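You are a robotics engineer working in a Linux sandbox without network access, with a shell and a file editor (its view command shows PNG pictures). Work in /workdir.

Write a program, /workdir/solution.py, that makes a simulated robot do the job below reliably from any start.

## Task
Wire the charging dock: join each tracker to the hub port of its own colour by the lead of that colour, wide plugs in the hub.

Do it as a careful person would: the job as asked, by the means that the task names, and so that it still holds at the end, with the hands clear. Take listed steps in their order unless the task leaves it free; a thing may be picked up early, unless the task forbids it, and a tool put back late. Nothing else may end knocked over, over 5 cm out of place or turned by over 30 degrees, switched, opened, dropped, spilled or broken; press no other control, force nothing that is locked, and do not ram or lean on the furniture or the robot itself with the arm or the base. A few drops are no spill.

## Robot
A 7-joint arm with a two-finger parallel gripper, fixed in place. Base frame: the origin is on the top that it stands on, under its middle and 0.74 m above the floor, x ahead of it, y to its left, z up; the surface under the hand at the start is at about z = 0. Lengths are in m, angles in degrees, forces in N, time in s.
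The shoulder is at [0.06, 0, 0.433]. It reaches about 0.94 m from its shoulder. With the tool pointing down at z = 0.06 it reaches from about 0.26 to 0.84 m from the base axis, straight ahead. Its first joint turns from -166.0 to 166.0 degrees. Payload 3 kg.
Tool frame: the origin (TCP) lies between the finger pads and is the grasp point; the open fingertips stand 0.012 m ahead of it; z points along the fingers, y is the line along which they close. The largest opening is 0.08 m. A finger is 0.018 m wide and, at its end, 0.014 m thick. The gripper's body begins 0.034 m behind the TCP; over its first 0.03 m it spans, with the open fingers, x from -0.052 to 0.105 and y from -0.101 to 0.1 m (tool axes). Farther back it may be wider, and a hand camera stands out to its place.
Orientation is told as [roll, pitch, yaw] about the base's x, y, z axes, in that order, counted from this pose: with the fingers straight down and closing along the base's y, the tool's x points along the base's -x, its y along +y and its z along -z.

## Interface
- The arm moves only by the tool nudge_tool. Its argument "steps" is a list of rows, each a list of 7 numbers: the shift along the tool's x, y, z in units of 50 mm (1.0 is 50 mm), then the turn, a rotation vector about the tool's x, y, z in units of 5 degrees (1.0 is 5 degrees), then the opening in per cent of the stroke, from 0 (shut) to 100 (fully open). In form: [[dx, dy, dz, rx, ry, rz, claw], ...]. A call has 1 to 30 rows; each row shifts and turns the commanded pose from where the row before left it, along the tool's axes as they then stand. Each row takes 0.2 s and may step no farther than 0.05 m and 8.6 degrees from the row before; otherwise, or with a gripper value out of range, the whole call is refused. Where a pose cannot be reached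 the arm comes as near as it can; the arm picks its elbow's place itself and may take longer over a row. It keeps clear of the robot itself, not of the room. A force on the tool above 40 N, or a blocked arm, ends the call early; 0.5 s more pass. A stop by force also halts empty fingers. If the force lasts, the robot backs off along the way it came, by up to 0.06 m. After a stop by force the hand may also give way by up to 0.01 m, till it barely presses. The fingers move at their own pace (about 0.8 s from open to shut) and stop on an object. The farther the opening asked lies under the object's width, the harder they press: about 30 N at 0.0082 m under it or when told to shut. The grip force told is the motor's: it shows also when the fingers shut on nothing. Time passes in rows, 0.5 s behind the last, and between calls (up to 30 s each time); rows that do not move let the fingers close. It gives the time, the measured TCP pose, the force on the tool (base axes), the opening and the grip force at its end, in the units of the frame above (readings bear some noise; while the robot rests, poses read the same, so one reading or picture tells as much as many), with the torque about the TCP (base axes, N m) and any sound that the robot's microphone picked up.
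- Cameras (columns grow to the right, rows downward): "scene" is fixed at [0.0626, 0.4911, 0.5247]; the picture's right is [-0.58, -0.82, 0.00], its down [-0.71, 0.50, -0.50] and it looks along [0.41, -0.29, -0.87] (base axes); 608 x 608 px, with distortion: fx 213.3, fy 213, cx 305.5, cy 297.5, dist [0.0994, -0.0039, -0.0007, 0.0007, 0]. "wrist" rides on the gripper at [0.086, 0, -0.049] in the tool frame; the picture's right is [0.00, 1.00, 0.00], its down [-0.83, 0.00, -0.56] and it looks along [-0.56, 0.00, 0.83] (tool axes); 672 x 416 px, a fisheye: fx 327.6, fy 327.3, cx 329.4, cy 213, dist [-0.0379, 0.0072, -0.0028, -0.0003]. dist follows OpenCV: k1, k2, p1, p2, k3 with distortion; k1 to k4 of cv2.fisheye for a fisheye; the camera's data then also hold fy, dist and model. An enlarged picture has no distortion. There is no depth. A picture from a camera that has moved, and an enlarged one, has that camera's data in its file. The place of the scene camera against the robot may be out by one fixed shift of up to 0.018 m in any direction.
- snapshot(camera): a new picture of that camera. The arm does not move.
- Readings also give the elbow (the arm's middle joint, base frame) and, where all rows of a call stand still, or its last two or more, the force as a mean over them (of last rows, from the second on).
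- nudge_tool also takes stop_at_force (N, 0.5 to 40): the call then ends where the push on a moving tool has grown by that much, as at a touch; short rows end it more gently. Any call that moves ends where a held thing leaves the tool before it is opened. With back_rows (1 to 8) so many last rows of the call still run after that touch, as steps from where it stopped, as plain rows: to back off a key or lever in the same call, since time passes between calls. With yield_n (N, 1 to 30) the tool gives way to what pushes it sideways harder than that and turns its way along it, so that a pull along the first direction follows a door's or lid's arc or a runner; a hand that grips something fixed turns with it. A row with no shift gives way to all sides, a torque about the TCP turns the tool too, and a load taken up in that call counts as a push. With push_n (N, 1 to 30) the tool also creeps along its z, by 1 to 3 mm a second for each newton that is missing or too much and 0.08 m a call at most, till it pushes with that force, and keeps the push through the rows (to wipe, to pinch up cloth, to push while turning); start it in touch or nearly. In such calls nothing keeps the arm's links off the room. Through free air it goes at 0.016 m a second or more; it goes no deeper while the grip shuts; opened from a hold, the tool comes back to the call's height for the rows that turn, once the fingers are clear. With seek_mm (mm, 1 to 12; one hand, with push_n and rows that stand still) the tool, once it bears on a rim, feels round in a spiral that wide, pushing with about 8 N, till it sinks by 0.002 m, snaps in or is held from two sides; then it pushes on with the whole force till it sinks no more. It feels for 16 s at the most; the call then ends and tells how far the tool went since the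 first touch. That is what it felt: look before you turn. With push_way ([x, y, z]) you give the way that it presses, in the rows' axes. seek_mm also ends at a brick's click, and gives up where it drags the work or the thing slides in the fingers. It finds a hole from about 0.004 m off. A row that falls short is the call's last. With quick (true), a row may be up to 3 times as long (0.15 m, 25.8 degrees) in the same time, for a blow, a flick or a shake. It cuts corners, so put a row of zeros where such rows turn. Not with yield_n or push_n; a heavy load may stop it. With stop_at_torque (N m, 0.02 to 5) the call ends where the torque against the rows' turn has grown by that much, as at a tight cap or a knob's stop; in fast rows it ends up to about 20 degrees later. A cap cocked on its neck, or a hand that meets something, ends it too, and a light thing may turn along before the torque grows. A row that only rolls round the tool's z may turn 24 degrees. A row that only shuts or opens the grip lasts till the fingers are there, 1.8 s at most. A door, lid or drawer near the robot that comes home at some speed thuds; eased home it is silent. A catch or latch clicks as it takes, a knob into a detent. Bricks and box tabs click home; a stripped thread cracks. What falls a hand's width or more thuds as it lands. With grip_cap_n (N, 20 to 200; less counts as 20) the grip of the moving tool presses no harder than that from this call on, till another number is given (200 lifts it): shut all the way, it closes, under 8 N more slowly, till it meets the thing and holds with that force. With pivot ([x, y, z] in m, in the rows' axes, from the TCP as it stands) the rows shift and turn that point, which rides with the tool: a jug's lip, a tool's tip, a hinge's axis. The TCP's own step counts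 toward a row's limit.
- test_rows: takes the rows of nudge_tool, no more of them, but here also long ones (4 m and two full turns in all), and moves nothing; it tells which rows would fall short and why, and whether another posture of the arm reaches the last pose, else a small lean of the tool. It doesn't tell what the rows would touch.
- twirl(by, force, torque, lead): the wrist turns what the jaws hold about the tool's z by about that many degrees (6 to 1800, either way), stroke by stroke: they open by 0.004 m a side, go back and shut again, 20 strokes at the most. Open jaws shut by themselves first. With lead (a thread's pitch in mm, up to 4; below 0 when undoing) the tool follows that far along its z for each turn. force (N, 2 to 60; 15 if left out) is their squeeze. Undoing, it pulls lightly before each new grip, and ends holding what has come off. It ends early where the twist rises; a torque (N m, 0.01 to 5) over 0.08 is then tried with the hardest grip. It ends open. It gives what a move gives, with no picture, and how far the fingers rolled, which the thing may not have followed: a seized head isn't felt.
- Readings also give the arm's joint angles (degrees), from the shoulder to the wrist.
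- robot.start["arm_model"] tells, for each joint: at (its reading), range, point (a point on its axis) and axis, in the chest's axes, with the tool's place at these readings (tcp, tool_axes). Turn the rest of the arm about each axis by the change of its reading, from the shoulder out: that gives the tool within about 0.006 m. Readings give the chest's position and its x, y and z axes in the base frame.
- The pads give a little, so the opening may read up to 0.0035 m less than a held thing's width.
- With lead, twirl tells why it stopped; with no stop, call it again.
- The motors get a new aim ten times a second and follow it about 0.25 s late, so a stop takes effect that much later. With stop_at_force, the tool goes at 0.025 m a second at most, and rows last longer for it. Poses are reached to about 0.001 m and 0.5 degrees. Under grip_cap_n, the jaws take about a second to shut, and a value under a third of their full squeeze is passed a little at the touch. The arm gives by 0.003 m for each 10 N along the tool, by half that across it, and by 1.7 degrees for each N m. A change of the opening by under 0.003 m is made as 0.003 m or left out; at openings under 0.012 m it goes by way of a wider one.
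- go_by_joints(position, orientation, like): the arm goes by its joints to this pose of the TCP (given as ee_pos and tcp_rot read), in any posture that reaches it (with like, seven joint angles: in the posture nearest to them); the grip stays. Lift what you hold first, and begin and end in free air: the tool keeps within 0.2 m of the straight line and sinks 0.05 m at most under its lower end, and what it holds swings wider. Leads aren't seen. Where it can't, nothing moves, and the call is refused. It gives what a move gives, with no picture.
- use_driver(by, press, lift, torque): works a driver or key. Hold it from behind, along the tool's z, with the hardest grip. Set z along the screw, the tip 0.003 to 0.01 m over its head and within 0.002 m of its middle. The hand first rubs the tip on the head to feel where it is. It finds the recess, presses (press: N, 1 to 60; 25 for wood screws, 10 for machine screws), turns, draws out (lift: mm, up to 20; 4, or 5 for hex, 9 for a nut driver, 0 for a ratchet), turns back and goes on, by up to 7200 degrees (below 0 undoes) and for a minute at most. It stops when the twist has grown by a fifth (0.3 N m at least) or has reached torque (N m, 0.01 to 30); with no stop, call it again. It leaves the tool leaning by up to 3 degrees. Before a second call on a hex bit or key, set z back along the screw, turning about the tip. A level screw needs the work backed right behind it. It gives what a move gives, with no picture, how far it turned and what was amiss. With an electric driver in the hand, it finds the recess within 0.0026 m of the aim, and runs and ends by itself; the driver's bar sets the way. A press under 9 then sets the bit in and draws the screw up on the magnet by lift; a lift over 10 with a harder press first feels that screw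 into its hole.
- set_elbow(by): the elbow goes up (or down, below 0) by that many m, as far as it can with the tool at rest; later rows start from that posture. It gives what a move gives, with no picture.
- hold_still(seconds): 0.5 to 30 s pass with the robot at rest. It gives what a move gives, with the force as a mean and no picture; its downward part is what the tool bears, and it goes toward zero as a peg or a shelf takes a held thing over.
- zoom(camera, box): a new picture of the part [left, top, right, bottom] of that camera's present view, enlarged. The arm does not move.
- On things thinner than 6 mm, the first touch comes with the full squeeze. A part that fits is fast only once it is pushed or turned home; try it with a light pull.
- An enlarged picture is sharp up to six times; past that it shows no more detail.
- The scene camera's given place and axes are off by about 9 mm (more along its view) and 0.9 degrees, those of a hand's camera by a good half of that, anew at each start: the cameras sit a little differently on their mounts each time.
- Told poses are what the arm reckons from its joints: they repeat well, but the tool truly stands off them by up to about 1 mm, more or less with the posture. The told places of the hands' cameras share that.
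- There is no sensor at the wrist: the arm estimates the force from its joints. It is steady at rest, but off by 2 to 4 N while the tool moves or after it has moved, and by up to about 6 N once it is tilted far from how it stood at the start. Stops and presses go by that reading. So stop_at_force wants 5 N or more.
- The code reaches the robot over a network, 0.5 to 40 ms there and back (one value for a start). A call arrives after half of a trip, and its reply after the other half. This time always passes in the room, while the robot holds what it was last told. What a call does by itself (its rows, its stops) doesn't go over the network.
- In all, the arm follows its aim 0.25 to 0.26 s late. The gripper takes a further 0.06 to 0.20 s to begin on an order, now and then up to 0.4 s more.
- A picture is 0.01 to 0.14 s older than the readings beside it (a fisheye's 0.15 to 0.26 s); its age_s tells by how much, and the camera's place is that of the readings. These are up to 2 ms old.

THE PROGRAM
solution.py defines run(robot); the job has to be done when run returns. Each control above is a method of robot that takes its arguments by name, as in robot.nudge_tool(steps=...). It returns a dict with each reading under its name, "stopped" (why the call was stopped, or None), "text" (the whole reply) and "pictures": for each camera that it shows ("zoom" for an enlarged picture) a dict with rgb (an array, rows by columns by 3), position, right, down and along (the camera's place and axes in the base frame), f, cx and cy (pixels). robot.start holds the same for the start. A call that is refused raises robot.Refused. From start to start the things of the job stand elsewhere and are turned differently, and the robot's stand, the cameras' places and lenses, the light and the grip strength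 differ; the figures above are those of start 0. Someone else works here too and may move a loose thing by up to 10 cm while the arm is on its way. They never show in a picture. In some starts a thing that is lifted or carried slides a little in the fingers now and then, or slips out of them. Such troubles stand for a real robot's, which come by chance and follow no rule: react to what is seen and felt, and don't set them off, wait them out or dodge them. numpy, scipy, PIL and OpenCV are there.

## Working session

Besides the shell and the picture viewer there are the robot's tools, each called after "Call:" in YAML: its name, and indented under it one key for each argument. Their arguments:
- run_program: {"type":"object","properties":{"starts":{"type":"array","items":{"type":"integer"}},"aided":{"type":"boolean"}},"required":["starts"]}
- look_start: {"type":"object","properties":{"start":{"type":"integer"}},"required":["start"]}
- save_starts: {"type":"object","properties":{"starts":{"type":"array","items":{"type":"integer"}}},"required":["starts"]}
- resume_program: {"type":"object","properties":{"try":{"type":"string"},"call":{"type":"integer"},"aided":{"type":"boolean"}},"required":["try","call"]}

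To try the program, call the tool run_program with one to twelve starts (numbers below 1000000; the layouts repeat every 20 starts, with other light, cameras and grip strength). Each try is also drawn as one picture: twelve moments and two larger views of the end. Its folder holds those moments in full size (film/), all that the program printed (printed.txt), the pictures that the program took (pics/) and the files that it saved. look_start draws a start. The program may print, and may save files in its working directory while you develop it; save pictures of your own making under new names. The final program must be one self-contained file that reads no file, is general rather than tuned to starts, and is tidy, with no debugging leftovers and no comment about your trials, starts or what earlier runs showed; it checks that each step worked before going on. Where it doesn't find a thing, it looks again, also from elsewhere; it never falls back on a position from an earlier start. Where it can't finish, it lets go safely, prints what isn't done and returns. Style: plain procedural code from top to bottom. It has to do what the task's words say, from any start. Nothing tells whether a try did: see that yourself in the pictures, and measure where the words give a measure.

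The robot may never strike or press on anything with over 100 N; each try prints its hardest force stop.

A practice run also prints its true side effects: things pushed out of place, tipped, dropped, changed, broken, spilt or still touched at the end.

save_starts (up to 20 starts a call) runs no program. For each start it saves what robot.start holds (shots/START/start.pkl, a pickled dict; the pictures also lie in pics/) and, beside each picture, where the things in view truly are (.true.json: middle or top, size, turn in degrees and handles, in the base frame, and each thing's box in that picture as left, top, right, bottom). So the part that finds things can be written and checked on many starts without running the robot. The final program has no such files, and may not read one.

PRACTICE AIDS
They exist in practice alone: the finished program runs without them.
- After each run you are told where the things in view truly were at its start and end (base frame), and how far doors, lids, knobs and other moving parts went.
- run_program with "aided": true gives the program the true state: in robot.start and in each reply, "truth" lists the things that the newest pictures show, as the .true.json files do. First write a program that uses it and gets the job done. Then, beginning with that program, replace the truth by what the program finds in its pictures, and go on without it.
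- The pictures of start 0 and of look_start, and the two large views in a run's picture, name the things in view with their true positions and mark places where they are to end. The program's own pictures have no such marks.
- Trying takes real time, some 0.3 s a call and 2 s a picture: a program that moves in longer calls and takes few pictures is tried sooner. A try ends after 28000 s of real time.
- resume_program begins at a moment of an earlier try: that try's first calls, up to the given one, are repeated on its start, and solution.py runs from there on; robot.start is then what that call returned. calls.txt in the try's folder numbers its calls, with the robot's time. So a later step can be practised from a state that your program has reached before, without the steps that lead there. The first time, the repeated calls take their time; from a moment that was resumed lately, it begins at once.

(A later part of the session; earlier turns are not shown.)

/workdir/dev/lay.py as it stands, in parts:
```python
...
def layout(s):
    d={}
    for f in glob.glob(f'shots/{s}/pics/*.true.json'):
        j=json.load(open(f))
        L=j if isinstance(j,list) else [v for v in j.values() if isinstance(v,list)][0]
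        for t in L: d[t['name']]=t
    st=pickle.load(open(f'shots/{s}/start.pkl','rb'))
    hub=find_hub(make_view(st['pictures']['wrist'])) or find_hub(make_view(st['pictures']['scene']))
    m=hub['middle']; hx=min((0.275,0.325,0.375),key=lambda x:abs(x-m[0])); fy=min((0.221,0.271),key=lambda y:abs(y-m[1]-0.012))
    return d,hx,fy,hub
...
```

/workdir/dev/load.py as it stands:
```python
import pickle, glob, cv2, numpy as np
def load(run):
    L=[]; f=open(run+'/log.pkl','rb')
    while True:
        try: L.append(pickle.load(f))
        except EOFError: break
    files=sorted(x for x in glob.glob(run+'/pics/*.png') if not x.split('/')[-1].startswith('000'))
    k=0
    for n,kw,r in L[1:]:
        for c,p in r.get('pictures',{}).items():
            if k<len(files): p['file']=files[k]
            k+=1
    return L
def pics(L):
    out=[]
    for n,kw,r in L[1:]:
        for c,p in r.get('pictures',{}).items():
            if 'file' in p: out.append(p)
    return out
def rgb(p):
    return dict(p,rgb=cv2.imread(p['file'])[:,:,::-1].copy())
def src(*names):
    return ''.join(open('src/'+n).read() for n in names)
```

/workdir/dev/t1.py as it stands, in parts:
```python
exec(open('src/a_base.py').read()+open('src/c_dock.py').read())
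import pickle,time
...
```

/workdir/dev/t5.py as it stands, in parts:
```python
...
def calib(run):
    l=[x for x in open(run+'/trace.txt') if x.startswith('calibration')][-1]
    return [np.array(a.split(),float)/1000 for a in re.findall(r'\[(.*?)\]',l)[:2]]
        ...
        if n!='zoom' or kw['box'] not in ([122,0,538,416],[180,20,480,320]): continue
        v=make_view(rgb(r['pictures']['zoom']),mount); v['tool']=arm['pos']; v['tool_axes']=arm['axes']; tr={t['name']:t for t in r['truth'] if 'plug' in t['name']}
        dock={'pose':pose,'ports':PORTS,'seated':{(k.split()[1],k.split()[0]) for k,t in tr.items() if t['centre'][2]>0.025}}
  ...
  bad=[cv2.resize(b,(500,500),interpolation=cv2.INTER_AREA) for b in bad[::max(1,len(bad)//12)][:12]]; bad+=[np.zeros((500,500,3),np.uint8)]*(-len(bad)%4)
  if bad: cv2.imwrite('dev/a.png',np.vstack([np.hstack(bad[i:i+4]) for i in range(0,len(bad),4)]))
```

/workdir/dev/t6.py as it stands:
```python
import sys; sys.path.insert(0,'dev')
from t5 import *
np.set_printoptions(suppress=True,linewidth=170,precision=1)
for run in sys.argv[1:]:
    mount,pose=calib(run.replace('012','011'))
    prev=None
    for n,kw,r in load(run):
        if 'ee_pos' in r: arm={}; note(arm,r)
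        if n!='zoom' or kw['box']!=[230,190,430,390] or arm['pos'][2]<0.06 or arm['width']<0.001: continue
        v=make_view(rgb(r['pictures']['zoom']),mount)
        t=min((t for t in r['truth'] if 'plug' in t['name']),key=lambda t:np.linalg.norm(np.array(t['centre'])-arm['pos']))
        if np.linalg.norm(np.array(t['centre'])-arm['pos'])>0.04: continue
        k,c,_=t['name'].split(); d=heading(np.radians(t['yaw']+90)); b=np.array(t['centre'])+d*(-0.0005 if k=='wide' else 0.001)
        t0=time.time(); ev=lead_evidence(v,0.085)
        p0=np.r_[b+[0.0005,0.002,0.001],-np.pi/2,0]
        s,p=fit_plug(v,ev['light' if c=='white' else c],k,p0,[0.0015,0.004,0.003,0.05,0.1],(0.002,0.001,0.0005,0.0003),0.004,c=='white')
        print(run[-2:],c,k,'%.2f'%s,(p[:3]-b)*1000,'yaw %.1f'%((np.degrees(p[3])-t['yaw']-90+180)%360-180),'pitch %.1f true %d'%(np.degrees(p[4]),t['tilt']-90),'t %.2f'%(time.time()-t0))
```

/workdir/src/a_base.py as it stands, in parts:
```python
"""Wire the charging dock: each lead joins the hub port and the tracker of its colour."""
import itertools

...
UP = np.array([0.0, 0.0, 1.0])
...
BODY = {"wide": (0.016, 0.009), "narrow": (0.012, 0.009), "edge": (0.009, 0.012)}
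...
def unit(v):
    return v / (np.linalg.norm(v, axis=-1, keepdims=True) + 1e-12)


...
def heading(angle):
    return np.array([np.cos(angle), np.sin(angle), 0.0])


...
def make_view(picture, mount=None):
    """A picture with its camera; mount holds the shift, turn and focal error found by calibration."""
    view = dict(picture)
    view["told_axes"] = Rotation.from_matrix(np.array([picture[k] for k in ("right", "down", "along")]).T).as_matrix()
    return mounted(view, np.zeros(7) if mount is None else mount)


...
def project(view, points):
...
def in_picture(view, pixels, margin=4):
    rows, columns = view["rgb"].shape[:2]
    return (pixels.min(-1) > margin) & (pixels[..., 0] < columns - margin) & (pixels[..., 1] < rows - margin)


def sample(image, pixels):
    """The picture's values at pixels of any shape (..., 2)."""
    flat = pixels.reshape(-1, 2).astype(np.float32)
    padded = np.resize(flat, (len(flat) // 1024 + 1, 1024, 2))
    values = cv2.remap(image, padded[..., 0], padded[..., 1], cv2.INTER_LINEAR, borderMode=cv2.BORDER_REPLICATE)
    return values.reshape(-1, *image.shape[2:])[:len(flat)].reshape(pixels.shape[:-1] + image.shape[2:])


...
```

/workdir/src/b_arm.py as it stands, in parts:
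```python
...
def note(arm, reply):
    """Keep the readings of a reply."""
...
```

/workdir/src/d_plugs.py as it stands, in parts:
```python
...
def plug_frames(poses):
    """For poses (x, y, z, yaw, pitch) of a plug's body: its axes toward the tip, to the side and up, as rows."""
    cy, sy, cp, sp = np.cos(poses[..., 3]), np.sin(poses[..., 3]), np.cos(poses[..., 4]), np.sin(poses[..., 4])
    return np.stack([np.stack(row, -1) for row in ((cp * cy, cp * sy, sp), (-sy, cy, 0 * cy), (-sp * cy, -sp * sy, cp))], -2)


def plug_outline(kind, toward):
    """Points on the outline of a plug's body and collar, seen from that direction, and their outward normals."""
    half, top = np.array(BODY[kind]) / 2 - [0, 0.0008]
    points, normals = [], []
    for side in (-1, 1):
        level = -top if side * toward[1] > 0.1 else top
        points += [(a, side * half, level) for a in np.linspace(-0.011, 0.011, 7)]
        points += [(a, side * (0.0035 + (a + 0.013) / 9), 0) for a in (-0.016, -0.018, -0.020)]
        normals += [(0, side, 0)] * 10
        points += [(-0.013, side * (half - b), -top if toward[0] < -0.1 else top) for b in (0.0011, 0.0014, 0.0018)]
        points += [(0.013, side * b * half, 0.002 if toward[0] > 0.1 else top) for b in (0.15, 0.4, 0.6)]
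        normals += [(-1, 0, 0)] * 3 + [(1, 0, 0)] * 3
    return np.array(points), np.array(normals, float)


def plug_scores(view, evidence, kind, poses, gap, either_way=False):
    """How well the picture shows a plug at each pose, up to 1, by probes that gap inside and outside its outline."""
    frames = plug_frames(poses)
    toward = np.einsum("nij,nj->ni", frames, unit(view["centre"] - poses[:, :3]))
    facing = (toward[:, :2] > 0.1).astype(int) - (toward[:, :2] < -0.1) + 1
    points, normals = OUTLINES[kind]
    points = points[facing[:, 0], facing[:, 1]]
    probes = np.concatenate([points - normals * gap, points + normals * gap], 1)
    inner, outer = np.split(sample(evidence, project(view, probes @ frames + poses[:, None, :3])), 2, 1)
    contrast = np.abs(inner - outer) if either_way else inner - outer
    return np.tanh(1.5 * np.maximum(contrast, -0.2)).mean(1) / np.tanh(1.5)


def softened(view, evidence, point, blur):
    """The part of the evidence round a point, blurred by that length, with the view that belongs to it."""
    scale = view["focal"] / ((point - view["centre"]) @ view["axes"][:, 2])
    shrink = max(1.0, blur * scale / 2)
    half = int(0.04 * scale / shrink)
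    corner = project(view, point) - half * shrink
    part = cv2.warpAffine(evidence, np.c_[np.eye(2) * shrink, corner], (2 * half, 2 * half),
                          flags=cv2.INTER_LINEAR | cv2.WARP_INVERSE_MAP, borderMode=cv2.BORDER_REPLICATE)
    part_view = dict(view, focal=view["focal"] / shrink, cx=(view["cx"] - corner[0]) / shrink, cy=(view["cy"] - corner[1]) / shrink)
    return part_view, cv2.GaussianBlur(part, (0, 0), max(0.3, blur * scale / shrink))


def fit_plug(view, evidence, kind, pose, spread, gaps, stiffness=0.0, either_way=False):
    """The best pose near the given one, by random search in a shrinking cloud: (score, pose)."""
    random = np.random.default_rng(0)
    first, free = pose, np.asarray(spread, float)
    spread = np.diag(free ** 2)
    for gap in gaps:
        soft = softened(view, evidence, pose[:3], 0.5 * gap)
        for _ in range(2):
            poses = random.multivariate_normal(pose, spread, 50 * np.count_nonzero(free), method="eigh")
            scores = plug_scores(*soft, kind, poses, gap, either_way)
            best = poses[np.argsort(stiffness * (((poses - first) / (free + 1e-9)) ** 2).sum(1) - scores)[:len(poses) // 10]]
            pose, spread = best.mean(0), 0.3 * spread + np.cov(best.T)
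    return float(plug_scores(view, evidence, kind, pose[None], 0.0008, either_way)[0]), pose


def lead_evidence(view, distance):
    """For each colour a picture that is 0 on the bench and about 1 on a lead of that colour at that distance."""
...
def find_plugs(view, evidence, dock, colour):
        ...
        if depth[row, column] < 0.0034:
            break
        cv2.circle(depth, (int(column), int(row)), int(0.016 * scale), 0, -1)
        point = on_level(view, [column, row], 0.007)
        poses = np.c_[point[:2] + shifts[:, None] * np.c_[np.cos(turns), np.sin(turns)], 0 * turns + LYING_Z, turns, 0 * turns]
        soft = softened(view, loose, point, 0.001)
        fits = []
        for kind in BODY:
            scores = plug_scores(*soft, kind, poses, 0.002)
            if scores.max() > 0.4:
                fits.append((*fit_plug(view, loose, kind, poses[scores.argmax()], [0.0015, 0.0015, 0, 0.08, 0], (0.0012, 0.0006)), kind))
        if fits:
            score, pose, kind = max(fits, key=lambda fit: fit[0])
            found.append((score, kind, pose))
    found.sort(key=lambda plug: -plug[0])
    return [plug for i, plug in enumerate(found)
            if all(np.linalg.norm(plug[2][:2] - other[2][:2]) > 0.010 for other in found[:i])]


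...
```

```bash
cd /workdir && python3 - <<'E'
import re
s=open('dev/lay.py').read()
s=s.replace("    m=hub['middle'];","    if not hub: return d,0,0,{'order':['?']}\n    m=hub['middle'];")
open('dev/lay.py','w').write(s)
E
python3 dev/lay.py; grep -h cooler runs/011_start*/printed.txt | head; python3 - <<'E'
import sys; sys.path.insert(0,'/workdir/dev')
from load import *
for run in ('011_start0','011_start4','011_start5'):
    seen={}
    for n,kw,r in load('/workdir/runs/'+run):
        for t in r.get('truth',[]):
            if 'plug' not in t['name'] and 'lead' not in t['name']: seen.setdefault(t['name'],t)
    print(run,[(k,t['centre'],t.get('size')) for k,t in seen.items()])
E
```

```text
 0 0.275 0.271 grywb |w (-295  52   5) (-235  56   5) |b (-180 111  -8) (-133 107  -7) |g ( -70  65  14) ( -11  74  17) |y (  88  50 -27) ( 141  22 -27) |r ( 188 117 -22) ( 243  92 -22) []
 1 0.375 0.271 grywb |w (-277  57  -3) (-218  52  -3) |b (-168 131 -25) (-120  63 -21) |g ( -72  84  15) ( -14  99  16) |y (  51  81   6) ( 110  86   6) |r ( 173  61  -7) ( 232  51  -7) []
 2 0 0 ? |w ( -14 374   2) (  46 375   2) |b (  83 356   1) ( 143 356   1) |g ( 202 364 -35) ( 250 329 -35) |y ( 382 319  -9) ( 441 309  -9) |r ( 351 439   0) ( 411 438   0) []
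 3 0.325 0.221 grywb |w (-305  80  16) (-247  97  16) |b (-192 104 -18) (-136  84 -18) |g ( -81  45   2) ( -21  45   2) |y (  32  20   4) (  92  22   4) |r ( 148  96 -29) ( 201  64 -29) [('cooler', -433, 172)]
 4 0 0 ? |w (  76 317 -19) ( 132 296 -19) |b ( 214 317   4) ( 274 320   4) |g ( 292 385 -20) ( 347 373 -25) |y ( 408 315   8) ( 467 322  12) |r ( 522 352 -17) ( 579 333 -17) []
 5 0 0 ? |w (  76 338  28) ( 129 365  28) |b ( 179 323   7) ( 239 329   7) |g ( 297 344   0) ( 357 343   0) |y ( 412 412 -38) ( 458 375 -31) |r ( 528 326   1) ( 588 329   4) []
 6 0 0 ? |w (   6 272  31) (  58 302  31) |b ( 155 287 -10) ( 214 276 -10) |g ( 264 267 -13) ( 313 246 -10) |y ( 370 249  25) ( 419 288  29) |r ( 516 247  35) ( 566 281  35) []
 7 0.375 0.271 grywb |w (-230  42 -15) (-172  25 -15) |b (-160  91  17) (-101 108  17) |g ( -52  78  -1) (   7  76  -1) |y (  48  57  -1) ( 108  54   2) |r ( 151  29  33) ( 195  72  28) [('cooler', -433, 172)]
 8 0.275 0.221 grywb |w (-285  43  21) (-228  62  21) |b (-177 125 -17) (-120 107 -17) |g (  36  39   3) (  96  41   3) |y ( -37 122  -5) (  21 116  -5) |r (  84 143  10) ( 143 151  10) [('cooler', -433, 172)]
 9 0 0 ? |w ( -17 258  33) (  34 290  33) |b ( 158 277 -20) ( 212 248 -26) |g ( 226 314   8) ( 280 328   6) |y ( 330 322 -11) ( 389 309 -11) |r ( 433 316  -5) ( 493 309  -5) []
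10 0.375 0.271 grywb |w (-303  85  13) (-244  97  13) |b ( -90  98  -9) ( -31  88  -9) |g (   8  36 -11) (  67  23 -11) |y (  32 118 -11) (  92 104 -11) |r ( 147 108 -32) ( 196  75 -32) []
11 0.375 0.271 grywb |w (-309  40  13) (-250  52  13) |b (-172  45  26) (-117  71  26) |g (  33  47   2) (  93  48   2) |y ( -30 143  16) (  28 159  16) |r ( 182  92   4) ( 242  95   4) [('cooler', -434, 172)]
12 0.375 0.271 grywb |w (-271 138  17) (-213 154  17) |b (-182  44  -2) (-122  41  -2) |g ( -19  29  -4) (  39  24  -4) |y (  66  97 -18) ( 121  79 -14) |r ( 180  56  17) ( 232  89  18) []
13 0.375 0.271 grywb |w (-264 133 -26) (-211 104 -26) |b (-158  85   5) ( -99  91   9) |g (  13  41  16) (  71  56  16) |y ( -27 169 -24) (  25 137 -24) |r (  77 132  16) ( 134 149  16) [('cooler', -433, 172)]
14 0 0 ? |w (  79 364  36) ( 128 398  36) |b ( 212 340 -11) ( 270 327 -11) |g ( 306 353   0) ( 366 352   0) |y ( 469 313  -5) ( 529 306  -5) |r ( 510 399  -2) ( 570 395  -2) []
15 0.325 0.271 grywb |w (-279 132 -26) (-225 104 -26) |b (-152  47   5) ( -92  52   5) |g ( -40  50 -11) (  18  37 -13) |y (  81  20  14) ( 140  35  16) |r ( 184  62  13) ( 242  73  13) [('cooler', -433, 172)]
16 0 0 ? |w (  54 342  21) ( 110 363  21) |b ( 227 305 -12) ( 285 292 -12) |g ( 321 296  -1) ( 381 294  -1) |y ( 451 310 -10) ( 510 298 -10) |r ( 544 376   1) ( 604 376   1) []
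17 0 0 ? |w (  80 337 -19) ( 136 316 -19) |b ( 208 332   0) ( 268 330   0) |g ( 316 305  10) ( 375 314  10) |y ( 436 391 -10) ( 489 362  -8) |r ( 542 371  27) ( 595 400  29) []
18 0.375 0.271 grywb |w (-284 121 -14) (-227 104  -6) |b (-168 115   4) (-122 108   1) |g ( -63  86  23) (  -8 108  25) |y (  73  65 -28) ( 125  36 -28) |r (  69 159   3) ( 129 160   3) []
19 0.375 0.271 grywb |w (-273  96  30) (-221 126  30) |b (-169  80  14) (-109  94  14) |g (  25  62  21) (  79  90  18) |y ( -30 145   8) (  31 153  10) |r ( 148 112  34) ( 197 144  34) []
011_start0 [('cooler', [-0.158, 0.443, 0.053], [0.091, 0.086, 0.106])]
011_start4 [('cooler', [-0.058, 0.443, 0.053], [0.091, 0.086, 0.106])]
011_start5 [('cooler', [-0.058, 0.443, 0.053], [0.091, 0.086, 0.106])]
```

```bash
cd /workdir && cat > dev/t8.py <<'E'
import sys; sys.path.insert(0,'dev')
from t5 import *
ims=[]
for run in sys.argv[1:]:
    mount,pose=calib(run.replace('012','011')); got=set()
    for n,kw,r in load(run):
        if 'ee_pos' in r: arm={}; note(arm,r)
        if n!='zoom' or kw['box']!=[230,190,430,390] or arm['pos'][2]<0.06 or arm['width']<0.001: continue
        v=make_view(rgb(r['pictures']['zoom']),mount)
        t=min((t for t in r['truth'] if 'plug' in t['name']),key=lambda t:np.linalg.norm(np.array(t['centre'])-arm['pos']))
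        if np.linalg.norm(np.array(t['centre'])-arm['pos'])>0.04: continue
        k,c,_=t['name'].split(); d=heading(np.radians(t['yaw']+90)); b=np.array(t['centre'])+d*(-0.0005 if k=='wide' else 0.001)
        if c not in ('white','blue') and '011' in run: continue
        p=np.r_[b,np.radians(t['yaw']+90),np.radians(t['tilt']-90)]
        im=v['rgb'][:,:,::-1].copy(); W=BODY[k][0]/2
        for z,col in ((0.0045,(255,0,255)),(-0.0045,(255,255,0))):
            q=np.array([[-.013,-W,z],[.013,-W,z],[.013,W,z],[-.013,W,z]])@plug_frames(p)+p[:3]
            cv2.polylines(im,[(project(v,q)*16).astype(np.int32)],True,col,1,cv2.LINE_AA,4)
        cv2.putText(im,'%s %s %d'%(c,k,t['tilt']),(150,60),0,0.8,(0,0,0),2)
        ims.append(im[30:640,130:540])
ims=ims[:8]; ims+=[0*ims[0]]*(-len(ims)%4)
cv2.imwrite('dev/a.png',np.vstack([np.hstack(ims[i:i+4]) for i in range(0,len(ims),4)]))
E
python3 dev/t8.py runs/011_start0 runs/012_start4 runs/011_start5
```

```text
(no output)
```

View /workdir/dev/a.png

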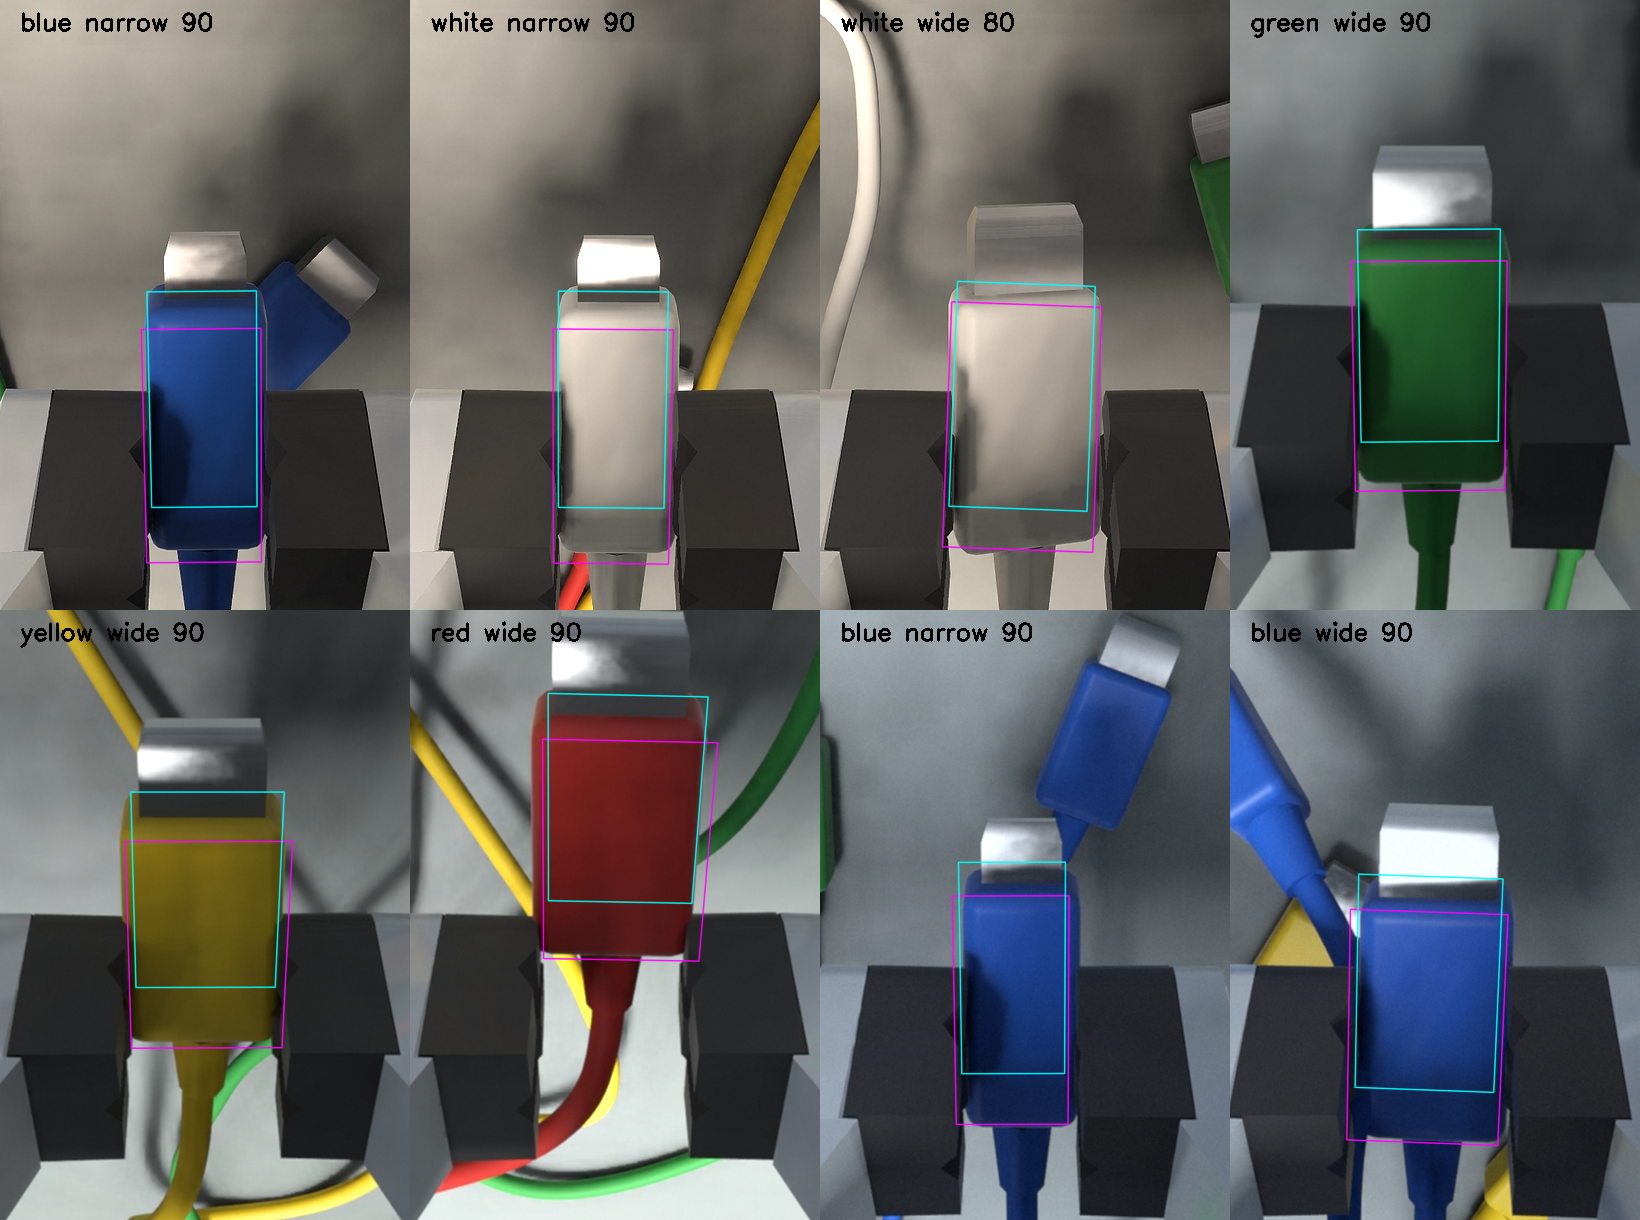

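```bash
cd /workdir && cat > dev/t9.py <<'E'
import sys; sys.path.insert(0,'dev')
from t5 import *
np.set_printoptions(suppress=True,linewidth=170,precision=2)
# mean rectified top views per colour class and kind
A,B=np.meshgrid(np.arange(0.030,-0.032,-0.0002),np.arange(-0.014,0.0141,0.0002),indexing='ij')
acc={}
for run in sys.argv[1:]:
    mount,pose=calib(run)
    for n,kw,r in load(run):
        if 'ee_pos' in r: arm={}; note(arm,r)
        if n!='zoom' or kw['box']!=[180,20,480,320]: continue
        v=make_view(rgb(r['pictures']['zoom']),mount); ev=lead_evidence(v,v['centre'][2])
        for t in r['truth']:
            if 'plug' not in t['name'] or t['centre'][2]>0.0055 or t['tilt']!=90 or t['foot_top_z'][1]>0.0095: continue
            k,c,_=t['name'].split(); d=heading(np.radians(t['yaw']+90)); b=np.array(t['centre'])+d*(-0.0005 if k=='wide' else 0.001); b[2]=0.0045
            if np.linalg.norm((b-v['centre'])[:2])>0.07 or not in_picture(v,project(v,b),100): continue
            s,p=fit_plug(v,ev['light' if c=='white' else c],k,np.r_[b,np.radians(t['yaw']+90),0],[0.001,0.001,0,0.02,0],(0.001,0.0005),0.004)
            F=plug_frames(p); px=project(v,p[:3]+A[...,None]*F[0]+B[...,None]*F[1]+UP*0.002)
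            acc.setdefault((c=='white',k),[]).append((sample(ev[c],px),sample(v['rgb'],px),(p[:3]-b)@F[0]))
rows=[]
for key,L in sorted(acc.items()):
    m=np.mean([l[0] for l in L],0); lat=m[110:190].mean(0); al=m[:,60:81].mean(1); sh=m[:,[70-25,70+25] if key[1]=='narrow' else [70-30,70+30]].mean(1)
    print(key,len(L),'width',(lat>0.5).sum()*0.2,'front',A[np.argmax(al>0.5),0]*1000,'rear',A[len(sh)-1-np.argmax(sh[::-1]>0.5),0]*1000,'along err',np.mean([l[2] for l in L])*1000, 'collar',[(m[i]>0.5).sum()*0.2 for i in (225,240,255,280)])
    rows.append(np.hstack([np.dstack([m*255]*3).astype(np.uint8)]+[l[1][:,:,::-1] for l in (L*9)[:5]]+[np.dstack([l[0]*255]*3).astype(np.uint8) for l in (L*9)[:5]]))
cv2.imwrite('dev/a.png',np.vstack(rows))
E
python3 dev/t9.py runs/011_start0 runs/011_start4 runs/011_start5
```

```text
(False, 'narrow') 16 width 12.8 front 13.2000000000001 rear -13.19999999999974 along err 0.34944793739259916 collar [np.float64(6.6000000000000005), np.float64(6.0), np.float64(5.2), np.float64(3.4000000000000004)]
(False, 'wide') 20 width 16.6 front 13.2000000000001 rear -13.39999999999974 along err 0.6351148722135646 collar [np.float64(6.800000000000001), np.float64(6.2), np.float64(5.6000000000000005), np.float64(3.8000000000000003)]
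(True, 'narrow') 3 width 11.8 front 16.60000000000008 rear -12.799999999999741 along err 0.058116992426037024 collar [np.float64(5.800000000000001), np.float64(5.2), np.float64(4.6000000000000005), np.float64(3.0)]
(True, 'wide') 6 width 15.4 front 17.80000000000007 rear -12.799999999999741 along err 0.0028444301290127135 collar [np.float64(5.6000000000000005), np.float64(5.0), np.float64(4.6000000000000005), np.float64(2.6)]
```

View /workdir/dev/a.png

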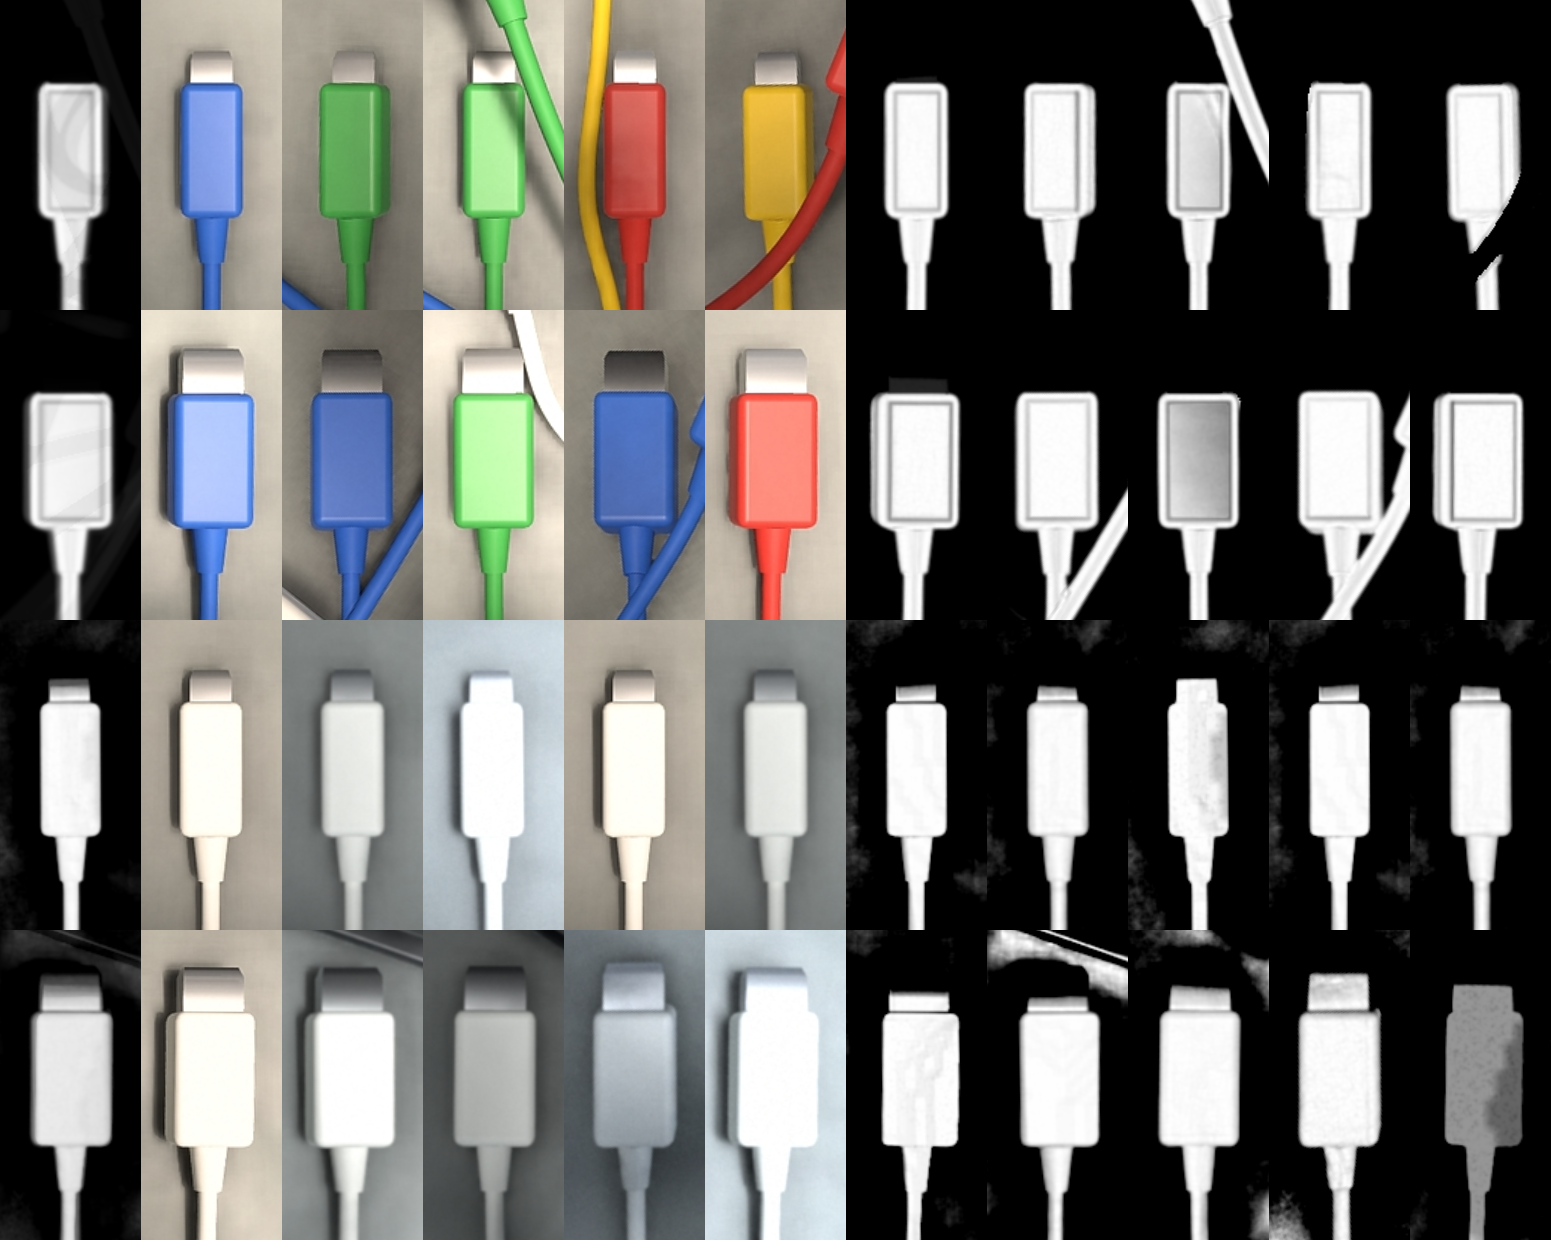

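```bash
cd /workdir && sed -i 's/(0.013, side \* b \* half, 0.002 if toward\[0\] > 0.1 else top)/(0.013, side * b * half, FZ if toward[0] > 0.1 else top)/' src/d_plugs.py && for z in 0.001 0.0; do sed -i "/^FZ=/d" src/d_plugs.py; sed -i "1i FZ=$z" src/d_plugs.py; echo FZ $z; python3 dev/t6.py runs/011_start0 runs/011_start4 runs/011_start5 runs/012_start0 runs/012_start4 runs/012_start5; done
```

```text
FZ 0.001
t0 blue narrow 0.84 [-0.3 -0.5 -1.4] yaw 0.0 pitch -5.5 true 0 t 0.21
t0 white narrow 1.04 [-0.5  0.1 -1.6] yaw 0.8 pitch -5.6 true 0 t 0.20
t0 white wide 1.04 [-0.   1.4 -2. ] yaw 3.0 pitch -10.1 true -10 t 0.18
t0 green wide 0.92 [-0.4  0.9 -3.7] yaw -0.3 pitch -5.3 true 0 t 0.19
t0 green narrow 0.93 [ 0.4 -0.4 -1.1] yaw 0.1 pitch -4.4 true 0 t 0.16
t0 red narrow 0.93 [-0.3  0.5 -1.6] yaw 0.2 pitch -5.1 true 0 t 0.17
t0 red wide 0.89 [-0.3  1.3 -3.2] yaw 0.3 pitch -5.4 true 0 t 0.19
t0 yellow wide 0.92 [-0.5  1.2 -2.4] yaw -0.5 pitch -11.4 true -6 t 0.18
t0 yellow narrow 0.84 [-0.1 -1.5  0.9] yaw -0.4 pitch -2.8 true 0 t 0.18
t4 blue narrow 0.92 [ 0.4 -1.   0.5] yaw 0.5 pitch -4.1 true 0 t 0.16
t4 blue wide 0.88 [-0.   0.8 -2.6] yaw 0.3 pitch -6.2 true 0 t 0.11
t4 white narrow 0.99 [ 1.3 -0.5 -0.1] yaw 0.8 pitch -3.0 true 0 t 0.15
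t4 white wide 1.05 [ 0.4  0.3 -1.1] yaw 0.1 pitch -4.9 true 0 t 0.14
t4 green wide 0.89 [ 0.6  0.6 -2.5] yaw -0.1 pitch -5.4 true 0 t 0.15
t4 green narrow 0.31 [ 1.2  4.4 -1.5] yaw -0.6 pitch 1.5 true -2 t 0.16
t4 red narrow 0.94 [ 0.2 -1.  -0. ] yaw 0.0 pitch -4.3 true 0 t 0.16
t4 red wide 0.87 [ 0.4  0.3 -2.5] yaw 0.1 pitch -6.0 true 0 t 0.16
t4 yellow wide 0.86 [ 0.4  0.4 -1.8] yaw -0.6 pitch -5.5 true 0 t 0.14
t5 blue narrow 0.91 [-1.  1. -1.] yaw -0.1 pitch -4.5 true 0 t 0.13
t5 blue wide 0.85 [-0.9  2.3 -3.6] yaw 0.1 pitch -5.0 true 0 t 0.15
t5 white narrow 1.10 [-0.6  1.5 -1.4] yaw 1.0 pitch -5.2 true 0 t 0.14
t5 green wide 0.91 [-0.6  2.1 -3.7] yaw 0.3 pitch -4.6 true 0 t 0.15
t5 green narrow 0.90 [ 0.1  0.4 -0.8] yaw 0.4 pitch -4.0 true 0 t 0.16
t5 red narrow 0.92 [-0.4  0.8 -1.4] yaw 0.1 pitch -4.9 true 0 t 0.17
t5 red wide 0.88 [-0.   3.  -4.1] yaw 0.2 pitch -5.2 true 0 t 0.15
t5 yellow wide 0.95 [-0.6  1.  -1.9] yaw -0.2 pitch -2.5 true 0 t 0.15
t5 yellow narrow 0.94 [-1.   1.1 -1.2] yaw 0.1 pitch -3.6 true 0 t 0.17
t0 green wide 0.91 [-0.1  1.6 -3.4] yaw 0.2 pitch -5.5 true 0 t 0.17
t0 red wide 0.88 [ 0.2  1.5 -2.5] yaw 0.1 pitch -1.8 true 0 t 0.19
t0 blue wide 0.97 [ 0.1 -1.3  0.7] yaw 1.5 pitch -8.0 true -7 t 0.18
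t4 green wide 0.93 [-0.2  0.8 -2.9] yaw -0.3 pitch -6.3 true 0 t 0.15
t4 yellow wide 0.87 [ 0.5  2.  -2.9] yaw 0.2 pitch -4.3 true 0 t 0.16
t4 red wide 0.92 [ 1.1  0.3 -1.1] yaw -0.0 pitch -3.4 true 0 t 0.14
t5 green wide 0.91 [-0.2  2.4 -4. ] yaw 0.1 pitch -5.9 true 0 t 0.15
t5 yellow wide 0.88 [ 0.2  3.2 -2.5] yaw -0.2 pitch 2.2 true 4 t 0.16
t5 red wide 0.90 [-1.1  1.9 -1.2] yaw 0.1 pitch -2.9 true 0 t 0.18
FZ 0.0
t0 blue narrow 0.84 [-0.3  0.  -2. ] yaw 0.1 pitch -4.9 true 0 t 0.21
t0 white narrow 1.06 [-0.6  0.6 -2.3] yaw 0.8 pitch -5.3 true 0 t 0.16
t0 white wide 1.02 [ 0.   1.4 -1.8] yaw 3.1 pitch -8.7 true -10 t 0.18
t0 green wide 0.94 [-0.4  1.5 -4.4] yaw -0.6 pitch -4.5 true 0 t 0.19
t0 green narrow 0.94 [ 0.4  0.  -1.5] yaw 0.1 pitch -2.9 true 0 t 0.18
t0 red narrow 0.93 [-0.3  0.8 -1.8] yaw 0.3 pitch -3.3 true 0 t 0.18
t0 red wide 0.90 [-0.3  1.7 -3.6] yaw 0.1 pitch -4.4 true 0 t 0.19
t0 yellow wide 0.92 [-0.5  1.4 -2.8] yaw -0.5 pitch -10.6 true -6 t 0.18
t0 yellow narrow 0.86 [-0.1 -1.1  0.4] yaw -0.4 pitch -1.8 true 0 t 0.18
t4 blue narrow 0.93 [ 0.4 -0.5 -0.2] yaw 0.5 pitch -3.6 true 0 t 0.18
t4 blue wide 0.88 [-0.1  1.  -2.8] yaw 0.3 pitch -4.7 true 0 t 0.15
t4 white narrow 0.97 [ 1.3  0.8 -2.2] yaw 0.6 pitch -4.8 true 0 t 0.19
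t4 white wide 1.10 [ 0.4 -0.1 -0.6] yaw 0.2 pitch -4.9 true 0 t 0.15
t4 green wide 0.90 [ 0.5  1.1 -3. ] yaw -0.3 pitch -4.5 true 0 t 0.17
t4 green narrow 0.33 [ 1.3  4.4 -0.8] yaw -0.5 pitch 3.1 true -2 t 0.18
t4 red narrow 0.94 [ 0.2 -0.8 -0.1] yaw 0.0 pitch -3.2 true 0 t 0.19
t4 red wide 0.87 [ 0.4  0.5 -2.5] yaw -0.0 pitch -4.4 true 0 t 0.17
t4 yellow wide 0.86 [ 0.4  0.6 -2. ] yaw -0.5 pitch -4.1 true 0 t 0.14
t5 blue narrow 0.92 [-1.   1.5 -1.5] yaw -0.2 pitch -3.8 true 0 t 0.15
t5 blue wide 0.85 [-0.9  2.6 -4. ] yaw 0.1 pitch -3.8 true 0 t 0.18
t5 white narrow 1.09 [-0.6  1.5 -1.3] yaw 0.9 pitch -4.2 true 0 t 0.16
t5 green wide 0.91 [-0.6  2.6 -4.3] yaw 0.3 pitch -3.9 true 0 t 0.16
t5 green narrow 0.88 [ 0.1  0.7 -1. ] yaw 0.4 pitch -2.5 true 0 t 0.13
t5 red narrow 0.92 [-0.4  1.3 -1.9] yaw -0.2 pitch -4.1 true 0 t 0.17
t5 red wide 0.90 [-0.   3.5 -4.5] yaw 0.2 pitch -3.9 true 0 t 0.16
t5 yellow wide 0.95 [-0.6  1.3 -2.1] yaw -0.2 pitch -1.1 true 0 t 0.15
t5 yellow narrow 0.93 [-1.1  1.5 -1.6] yaw -0.0 pitch -2.5 true 0 t 0.18
t0 green wide 0.92 [-0.1  2.2 -3.9] yaw 0.1 pitch -4.6 true 0 t 0.18
t0 red wide 0.88 [ 0.2  2.1 -2.7] yaw -0.0 pitch -0.1 true 0 t 0.18
t0 blue wide 0.97 [ 0.1 -1.2  0.5] yaw 1.5 pitch -7.0 true -7 t 0.18
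t4 green wide 0.93 [-0.3  1.3 -3.5] yaw -0.4 pitch -6.0 true 0 t 0.16
t4 yellow wide 0.87 [ 0.5  1.9 -2.4] yaw 0.4 pitch -1.7 true 0 t 0.18
t4 red wide 0.92 [ 1.   0.7 -1.2] yaw 0.1 pitch -1.7 true 0 t 0.16
t5 green wide 0.91 [-0.2  2.7 -4. ] yaw 0.0 pitch -4.5 true 0 t 0.17
t5 yellow wide 0.88 [ 0.2  3.9 -2.7] yaw -0.2 pitch 3.7 true 4 t 0.18
t5 red wide 0.91 [-1.1  2.1 -1.1] yaw 0.1 pitch -0.6 true 0 t 0.19
```

```bash
cd /workdir && time python3 dev/t5.py runs/011_start0 runs/011_start4 runs/011_start5
```

```text
time [0.11721582 0.59960492] pics 66 bad 38
red 44 missed 1 kindbad 2 flip 1 score pct [0.54 0.67 0.73] err mean [ 0.69 -0.17  0.78] sd [1.09 0.86 3.09]
yellow 59 missed 1 kindbad 1 flip 0 score pct [0.5  0.53 0.66] err mean [ 0.57 -0.27 -0.18] sd [1.18 0.56 1.5 ]
green 39 missed 1 kindbad 0 flip 0 score pct [0.67 0.7  0.79] err mean [ 0.3  -0.14  0.2 ] sd [0.7  0.85 0.72]
blue 48 missed 4 kindbad 7 flip 3 score pct [0.52 0.57 0.73] err mean [0.28 0.07 2.94] sd [1.02 1.89 5.73]
white 44 missed 0 kindbad 23 flip 4 score pct [0.53 0.64 0.78] err mean [ 0.95  0.   -0.15] sd [1.3  1.   1.19]
real	0m50.937s
user	0m50.242s
sys	0m0.408s
```

```bash
cd /workdir && python3 - <<'E'
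s=open('src/d_plugs.py').read()
s=s[s.index('\n')+1:]
old=s[s.index('def plug_outline'):s.index('def softened')]
new='''@functools.lru_cache(maxsize=None)
def plug_outline(width, thickness, pinch=0.0):
    """Points on the outline of a plug's body and collar, for each side that it is seen from, and their normals.

    Pinch is how much of the body's rear half the pads hide on either side."""
    half, top = width / 2, thickness / 2 - 0.0008
    points = np.zeros((3, 3, 32, 3))
    for ahead, aside in itertools.product((-1, 0, 1), repeat=2):
        marks = []
        for side in (-1, 1):
            level = -top if side == aside else top
            marks += [(a, side * (half - pinch * (a < PA)), level) for a in np.linspace(-0.011, 0.011, 7)]
            marks += [(a, side * (0.0034 + (a + 0.013) / 9), 0) for a in (-0.016, -0.018, -0.020)]
            marks += [(-0.013, side * (half - b), -top if ahead < 0 else top) for b in (0.0014, 0.0018, 0.0022)]
            marks += [(0.013, side * b * half, FZ if ahead > 0 else top) for b in (0.15, 0.4, 0.6)]
        points[ahead + 1, aside + 1] = marks
    normals = [normal for side in (-1, 1) for normal in [(0, side, 0)] * 10 + [(-1, 0, 0)] * 3 + [(1, 0, 0)] * 3]
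    return points, np.array(normals, float)


def plug_scores(view, evidence, outline, poses, gap, either_way=False):
    """How well the picture shows a plug at each pose, up to 1, by probes that gap inside and outside its outline."""
    frames = plug_frames(poses)
    toward = np.einsum("nij,nj->ni", frames, unit(view["centre"] - poses[:, :3]))
    facing = (toward[:, :2] > 0.1).astype(int) - (toward[:, :2] < -0.1) + 1
    points, normals = outline[0][facing[:, 0], facing[:, 1]], outline[1]
    probes = np.concatenate([points - normals * gap, points + normals * gap], 1)
    inner, outer = np.split(sample(evidence, project(view, probes @ frames + poses[:, None, :3])), 2, 1)
    contrast = np.abs(inner - outer) if either_way else inner - outer
    return np.tanh(1.5 * np.maximum(contrast, -0.2)).mean(1) / np.tanh(1.5)


'''
s=s.replace(old,new)
s=s.replace('def fit_plug(view, evidence, kind,','def fit_plug(view, evidence, outline,').replace('plug_scores(*soft, kind, poses, gap,','plug_scores(*soft, outline, poses, gap,').replace('plug_scores(view, evidence, kind, pose[None]','plug_scores(view, evidence, outline, pose[None]')
s=s.replace('''            scores = plug_scores(*soft, kind, poses, 0.002)''','''            outline = plug_outline(*BODY[kind])
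            scores = plug_scores(*soft, outline, poses, 0.002)''').replace('fit_plug(view, loose, kind,','fit_plug(view, loose, outline,')
s=s[:s.index('\n\nOUTLINES')]
open('src/d_plugs.py','w').write(s)
s=open('src/a_base.py').read().replace('import itertools','import functools\nimport itertools'); open('src/a_base.py','w').write(s)
E
cat > dev/t6.py <<'E'
import sys; sys.path.insert(0,'dev')
from t5 import *
import t5
np.set_printoptions(suppress=True,linewidth=170,precision=1)
S=[]
for run in sys.argv[1:]:
    mount,pose=calib(run.replace('012','011'))
    for n,kw,r in load(run):
        if 'ee_pos' in r: arm={}; note(arm,r)
        if n!='zoom' or kw['box']!=[230,190,430,390] or arm['pos'][2]<0.06 or arm['width']<0.001: continue
        v=make_view(rgb(r['pictures']['zoom']),mount)
        t=min((t for t in r['truth'] if 'plug' in t['name']),key=lambda t:np.linalg.norm(np.array(t['centre'])-arm['pos']))
        if np.linalg.norm(np.array(t['centre'])-arm['pos'])>0.04: continue
        k,c,_=t['name'].split(); d=heading(np.radians(t['yaw']+90)); b=np.array(t['centre'])+d*(-0.0005 if k=='wide' else 0.001)
        S.append((v,lead_evidence(v,0.085)['light' if c=='white' else c],k,c,b,t,arm['width']))
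for FZ,PA,pinch,dw in ((0.001,0.002,0.0005,0),(0.001,0.002,0.0005,-0.0003),(0.001,0.02,0.0003,0),(0.0,0.002,0.0004,-0.0003),(0.0,0.002,0.0004,0)):
    t5.FZ=FZ; t5.PA=PA; plug_outline.cache_clear(); R={}
    for v,ev,k,c,b,t,w in S:
        p0=np.r_[b+[0.0005,0.001,0.0005],-np.pi/2,0]
        o=plug_outline(BODY[k][0]+dw,0.009,pinch*(w>0.009)*(1 if k=='wide' else 0.6))
        s,p=fit_plug(v,ev,o,p0,[0.0015,0.004,0.003,0.05,0.1],(0.002,0.001,0.0005,0.0003),0.004,c=='white')
        pt=np.radians(t['tilt']-90); e=p[:3]-b
        if s>0.6: R.setdefault((k,w>0.009),[]).append((s*10,e[1]*1000,e[2]*1000,np.degrees(p[4]-pt),(e[2]+0.022*(p[4]-pt))*1000))
    print(FZ,PA,pinch,dw)
    for key,L in sorted(R.items()): print('  ',key,len(L),np.mean(L,0),np.std(L,0))
E
python3 dev/t6.py runs/011_start0 runs/011_start4 runs/011_start5 runs/012_start0 runs/012_start4 runs/012_start5
```

```text
0.001 0.002 0.0005 0
   ('narrow', True) 13 [ 9.5 -0.5  0.1 -3.5 -1.3] [0.7 1.1 1.1 1.5 1.6]
   ('wide', False) 2 [ 9.4  0.3 -0.2 -2.9 -1.3] [0.4 1.5 0.9 0.  0.9]
   ('wide', True) 20 [ 9.4  0.  -0.6 -2.  -1.4] [0.5 0.9 1.1 1.2 1.4]
0.001 0.002 0.0005 -0.0003
   ('narrow', True) 13 [ 9.5 -1.4  1.6 -1.6  1. ] [0.8 1.  1.1 1.4 1.6]
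   ('wide', False) 2 [ 9.4 -0.4  1.2 -0.8  0.9] [0.4 1.3 0.9 0.2 1. ]
   ('wide', True) 20 [ 9.4 -0.8  0.7 -0.5  0.5] [0.5 0.9 1.  1.3 1.2]
0.001 0.02 0.0003 0
   ('narrow', True) 13 [ 9.5 -0.7  0.5 -2.8 -0.6] [0.7 0.9 0.9 1.1 1.3]
   ('wide', False) 2 [ 9.4  0.3 -0.2 -2.9 -1.3] [0.4 1.5 0.9 0.  0.9]
   ('wide', True) 20 [ 9.2 -0.1 -0.4 -1.8 -1.1] [0.5 0.8 1.1 1.6 1.6]
0.0 0.002 0.0004 -0.0003
   ('narrow', True) 13 [ 9.5 -0.8  0.8 -1.3  0.4] [0.7 0.8 1.  2.  1.6]
   ('wide', False) 2 [ 9.4 -0.2  1.2  1.   1.6] [0.3 1.5 1.1 0.5 1.3]
   ('wide', True) 20 [ 9.4 -0.1 -0.   0.3  0.1] [0.5 0.9 1.  1.3 1.3]
0.0 0.002 0.0004 0
   ('narrow', True) 13 [ 9.5 -0.1 -0.3 -2.8 -1.4] [0.7 0.9 0.9 1.7 1.4]
   ('wide', False) 2 [ 9.4  0.6 -0.3 -1.8 -1. ] [0.4 1.6 0.9 0.6 0.7]
   ('wide', True) 20 [ 9.4  0.7 -1.3 -1.4 -1.8] [0.5 0.9 1.  1.7 1.4]
```

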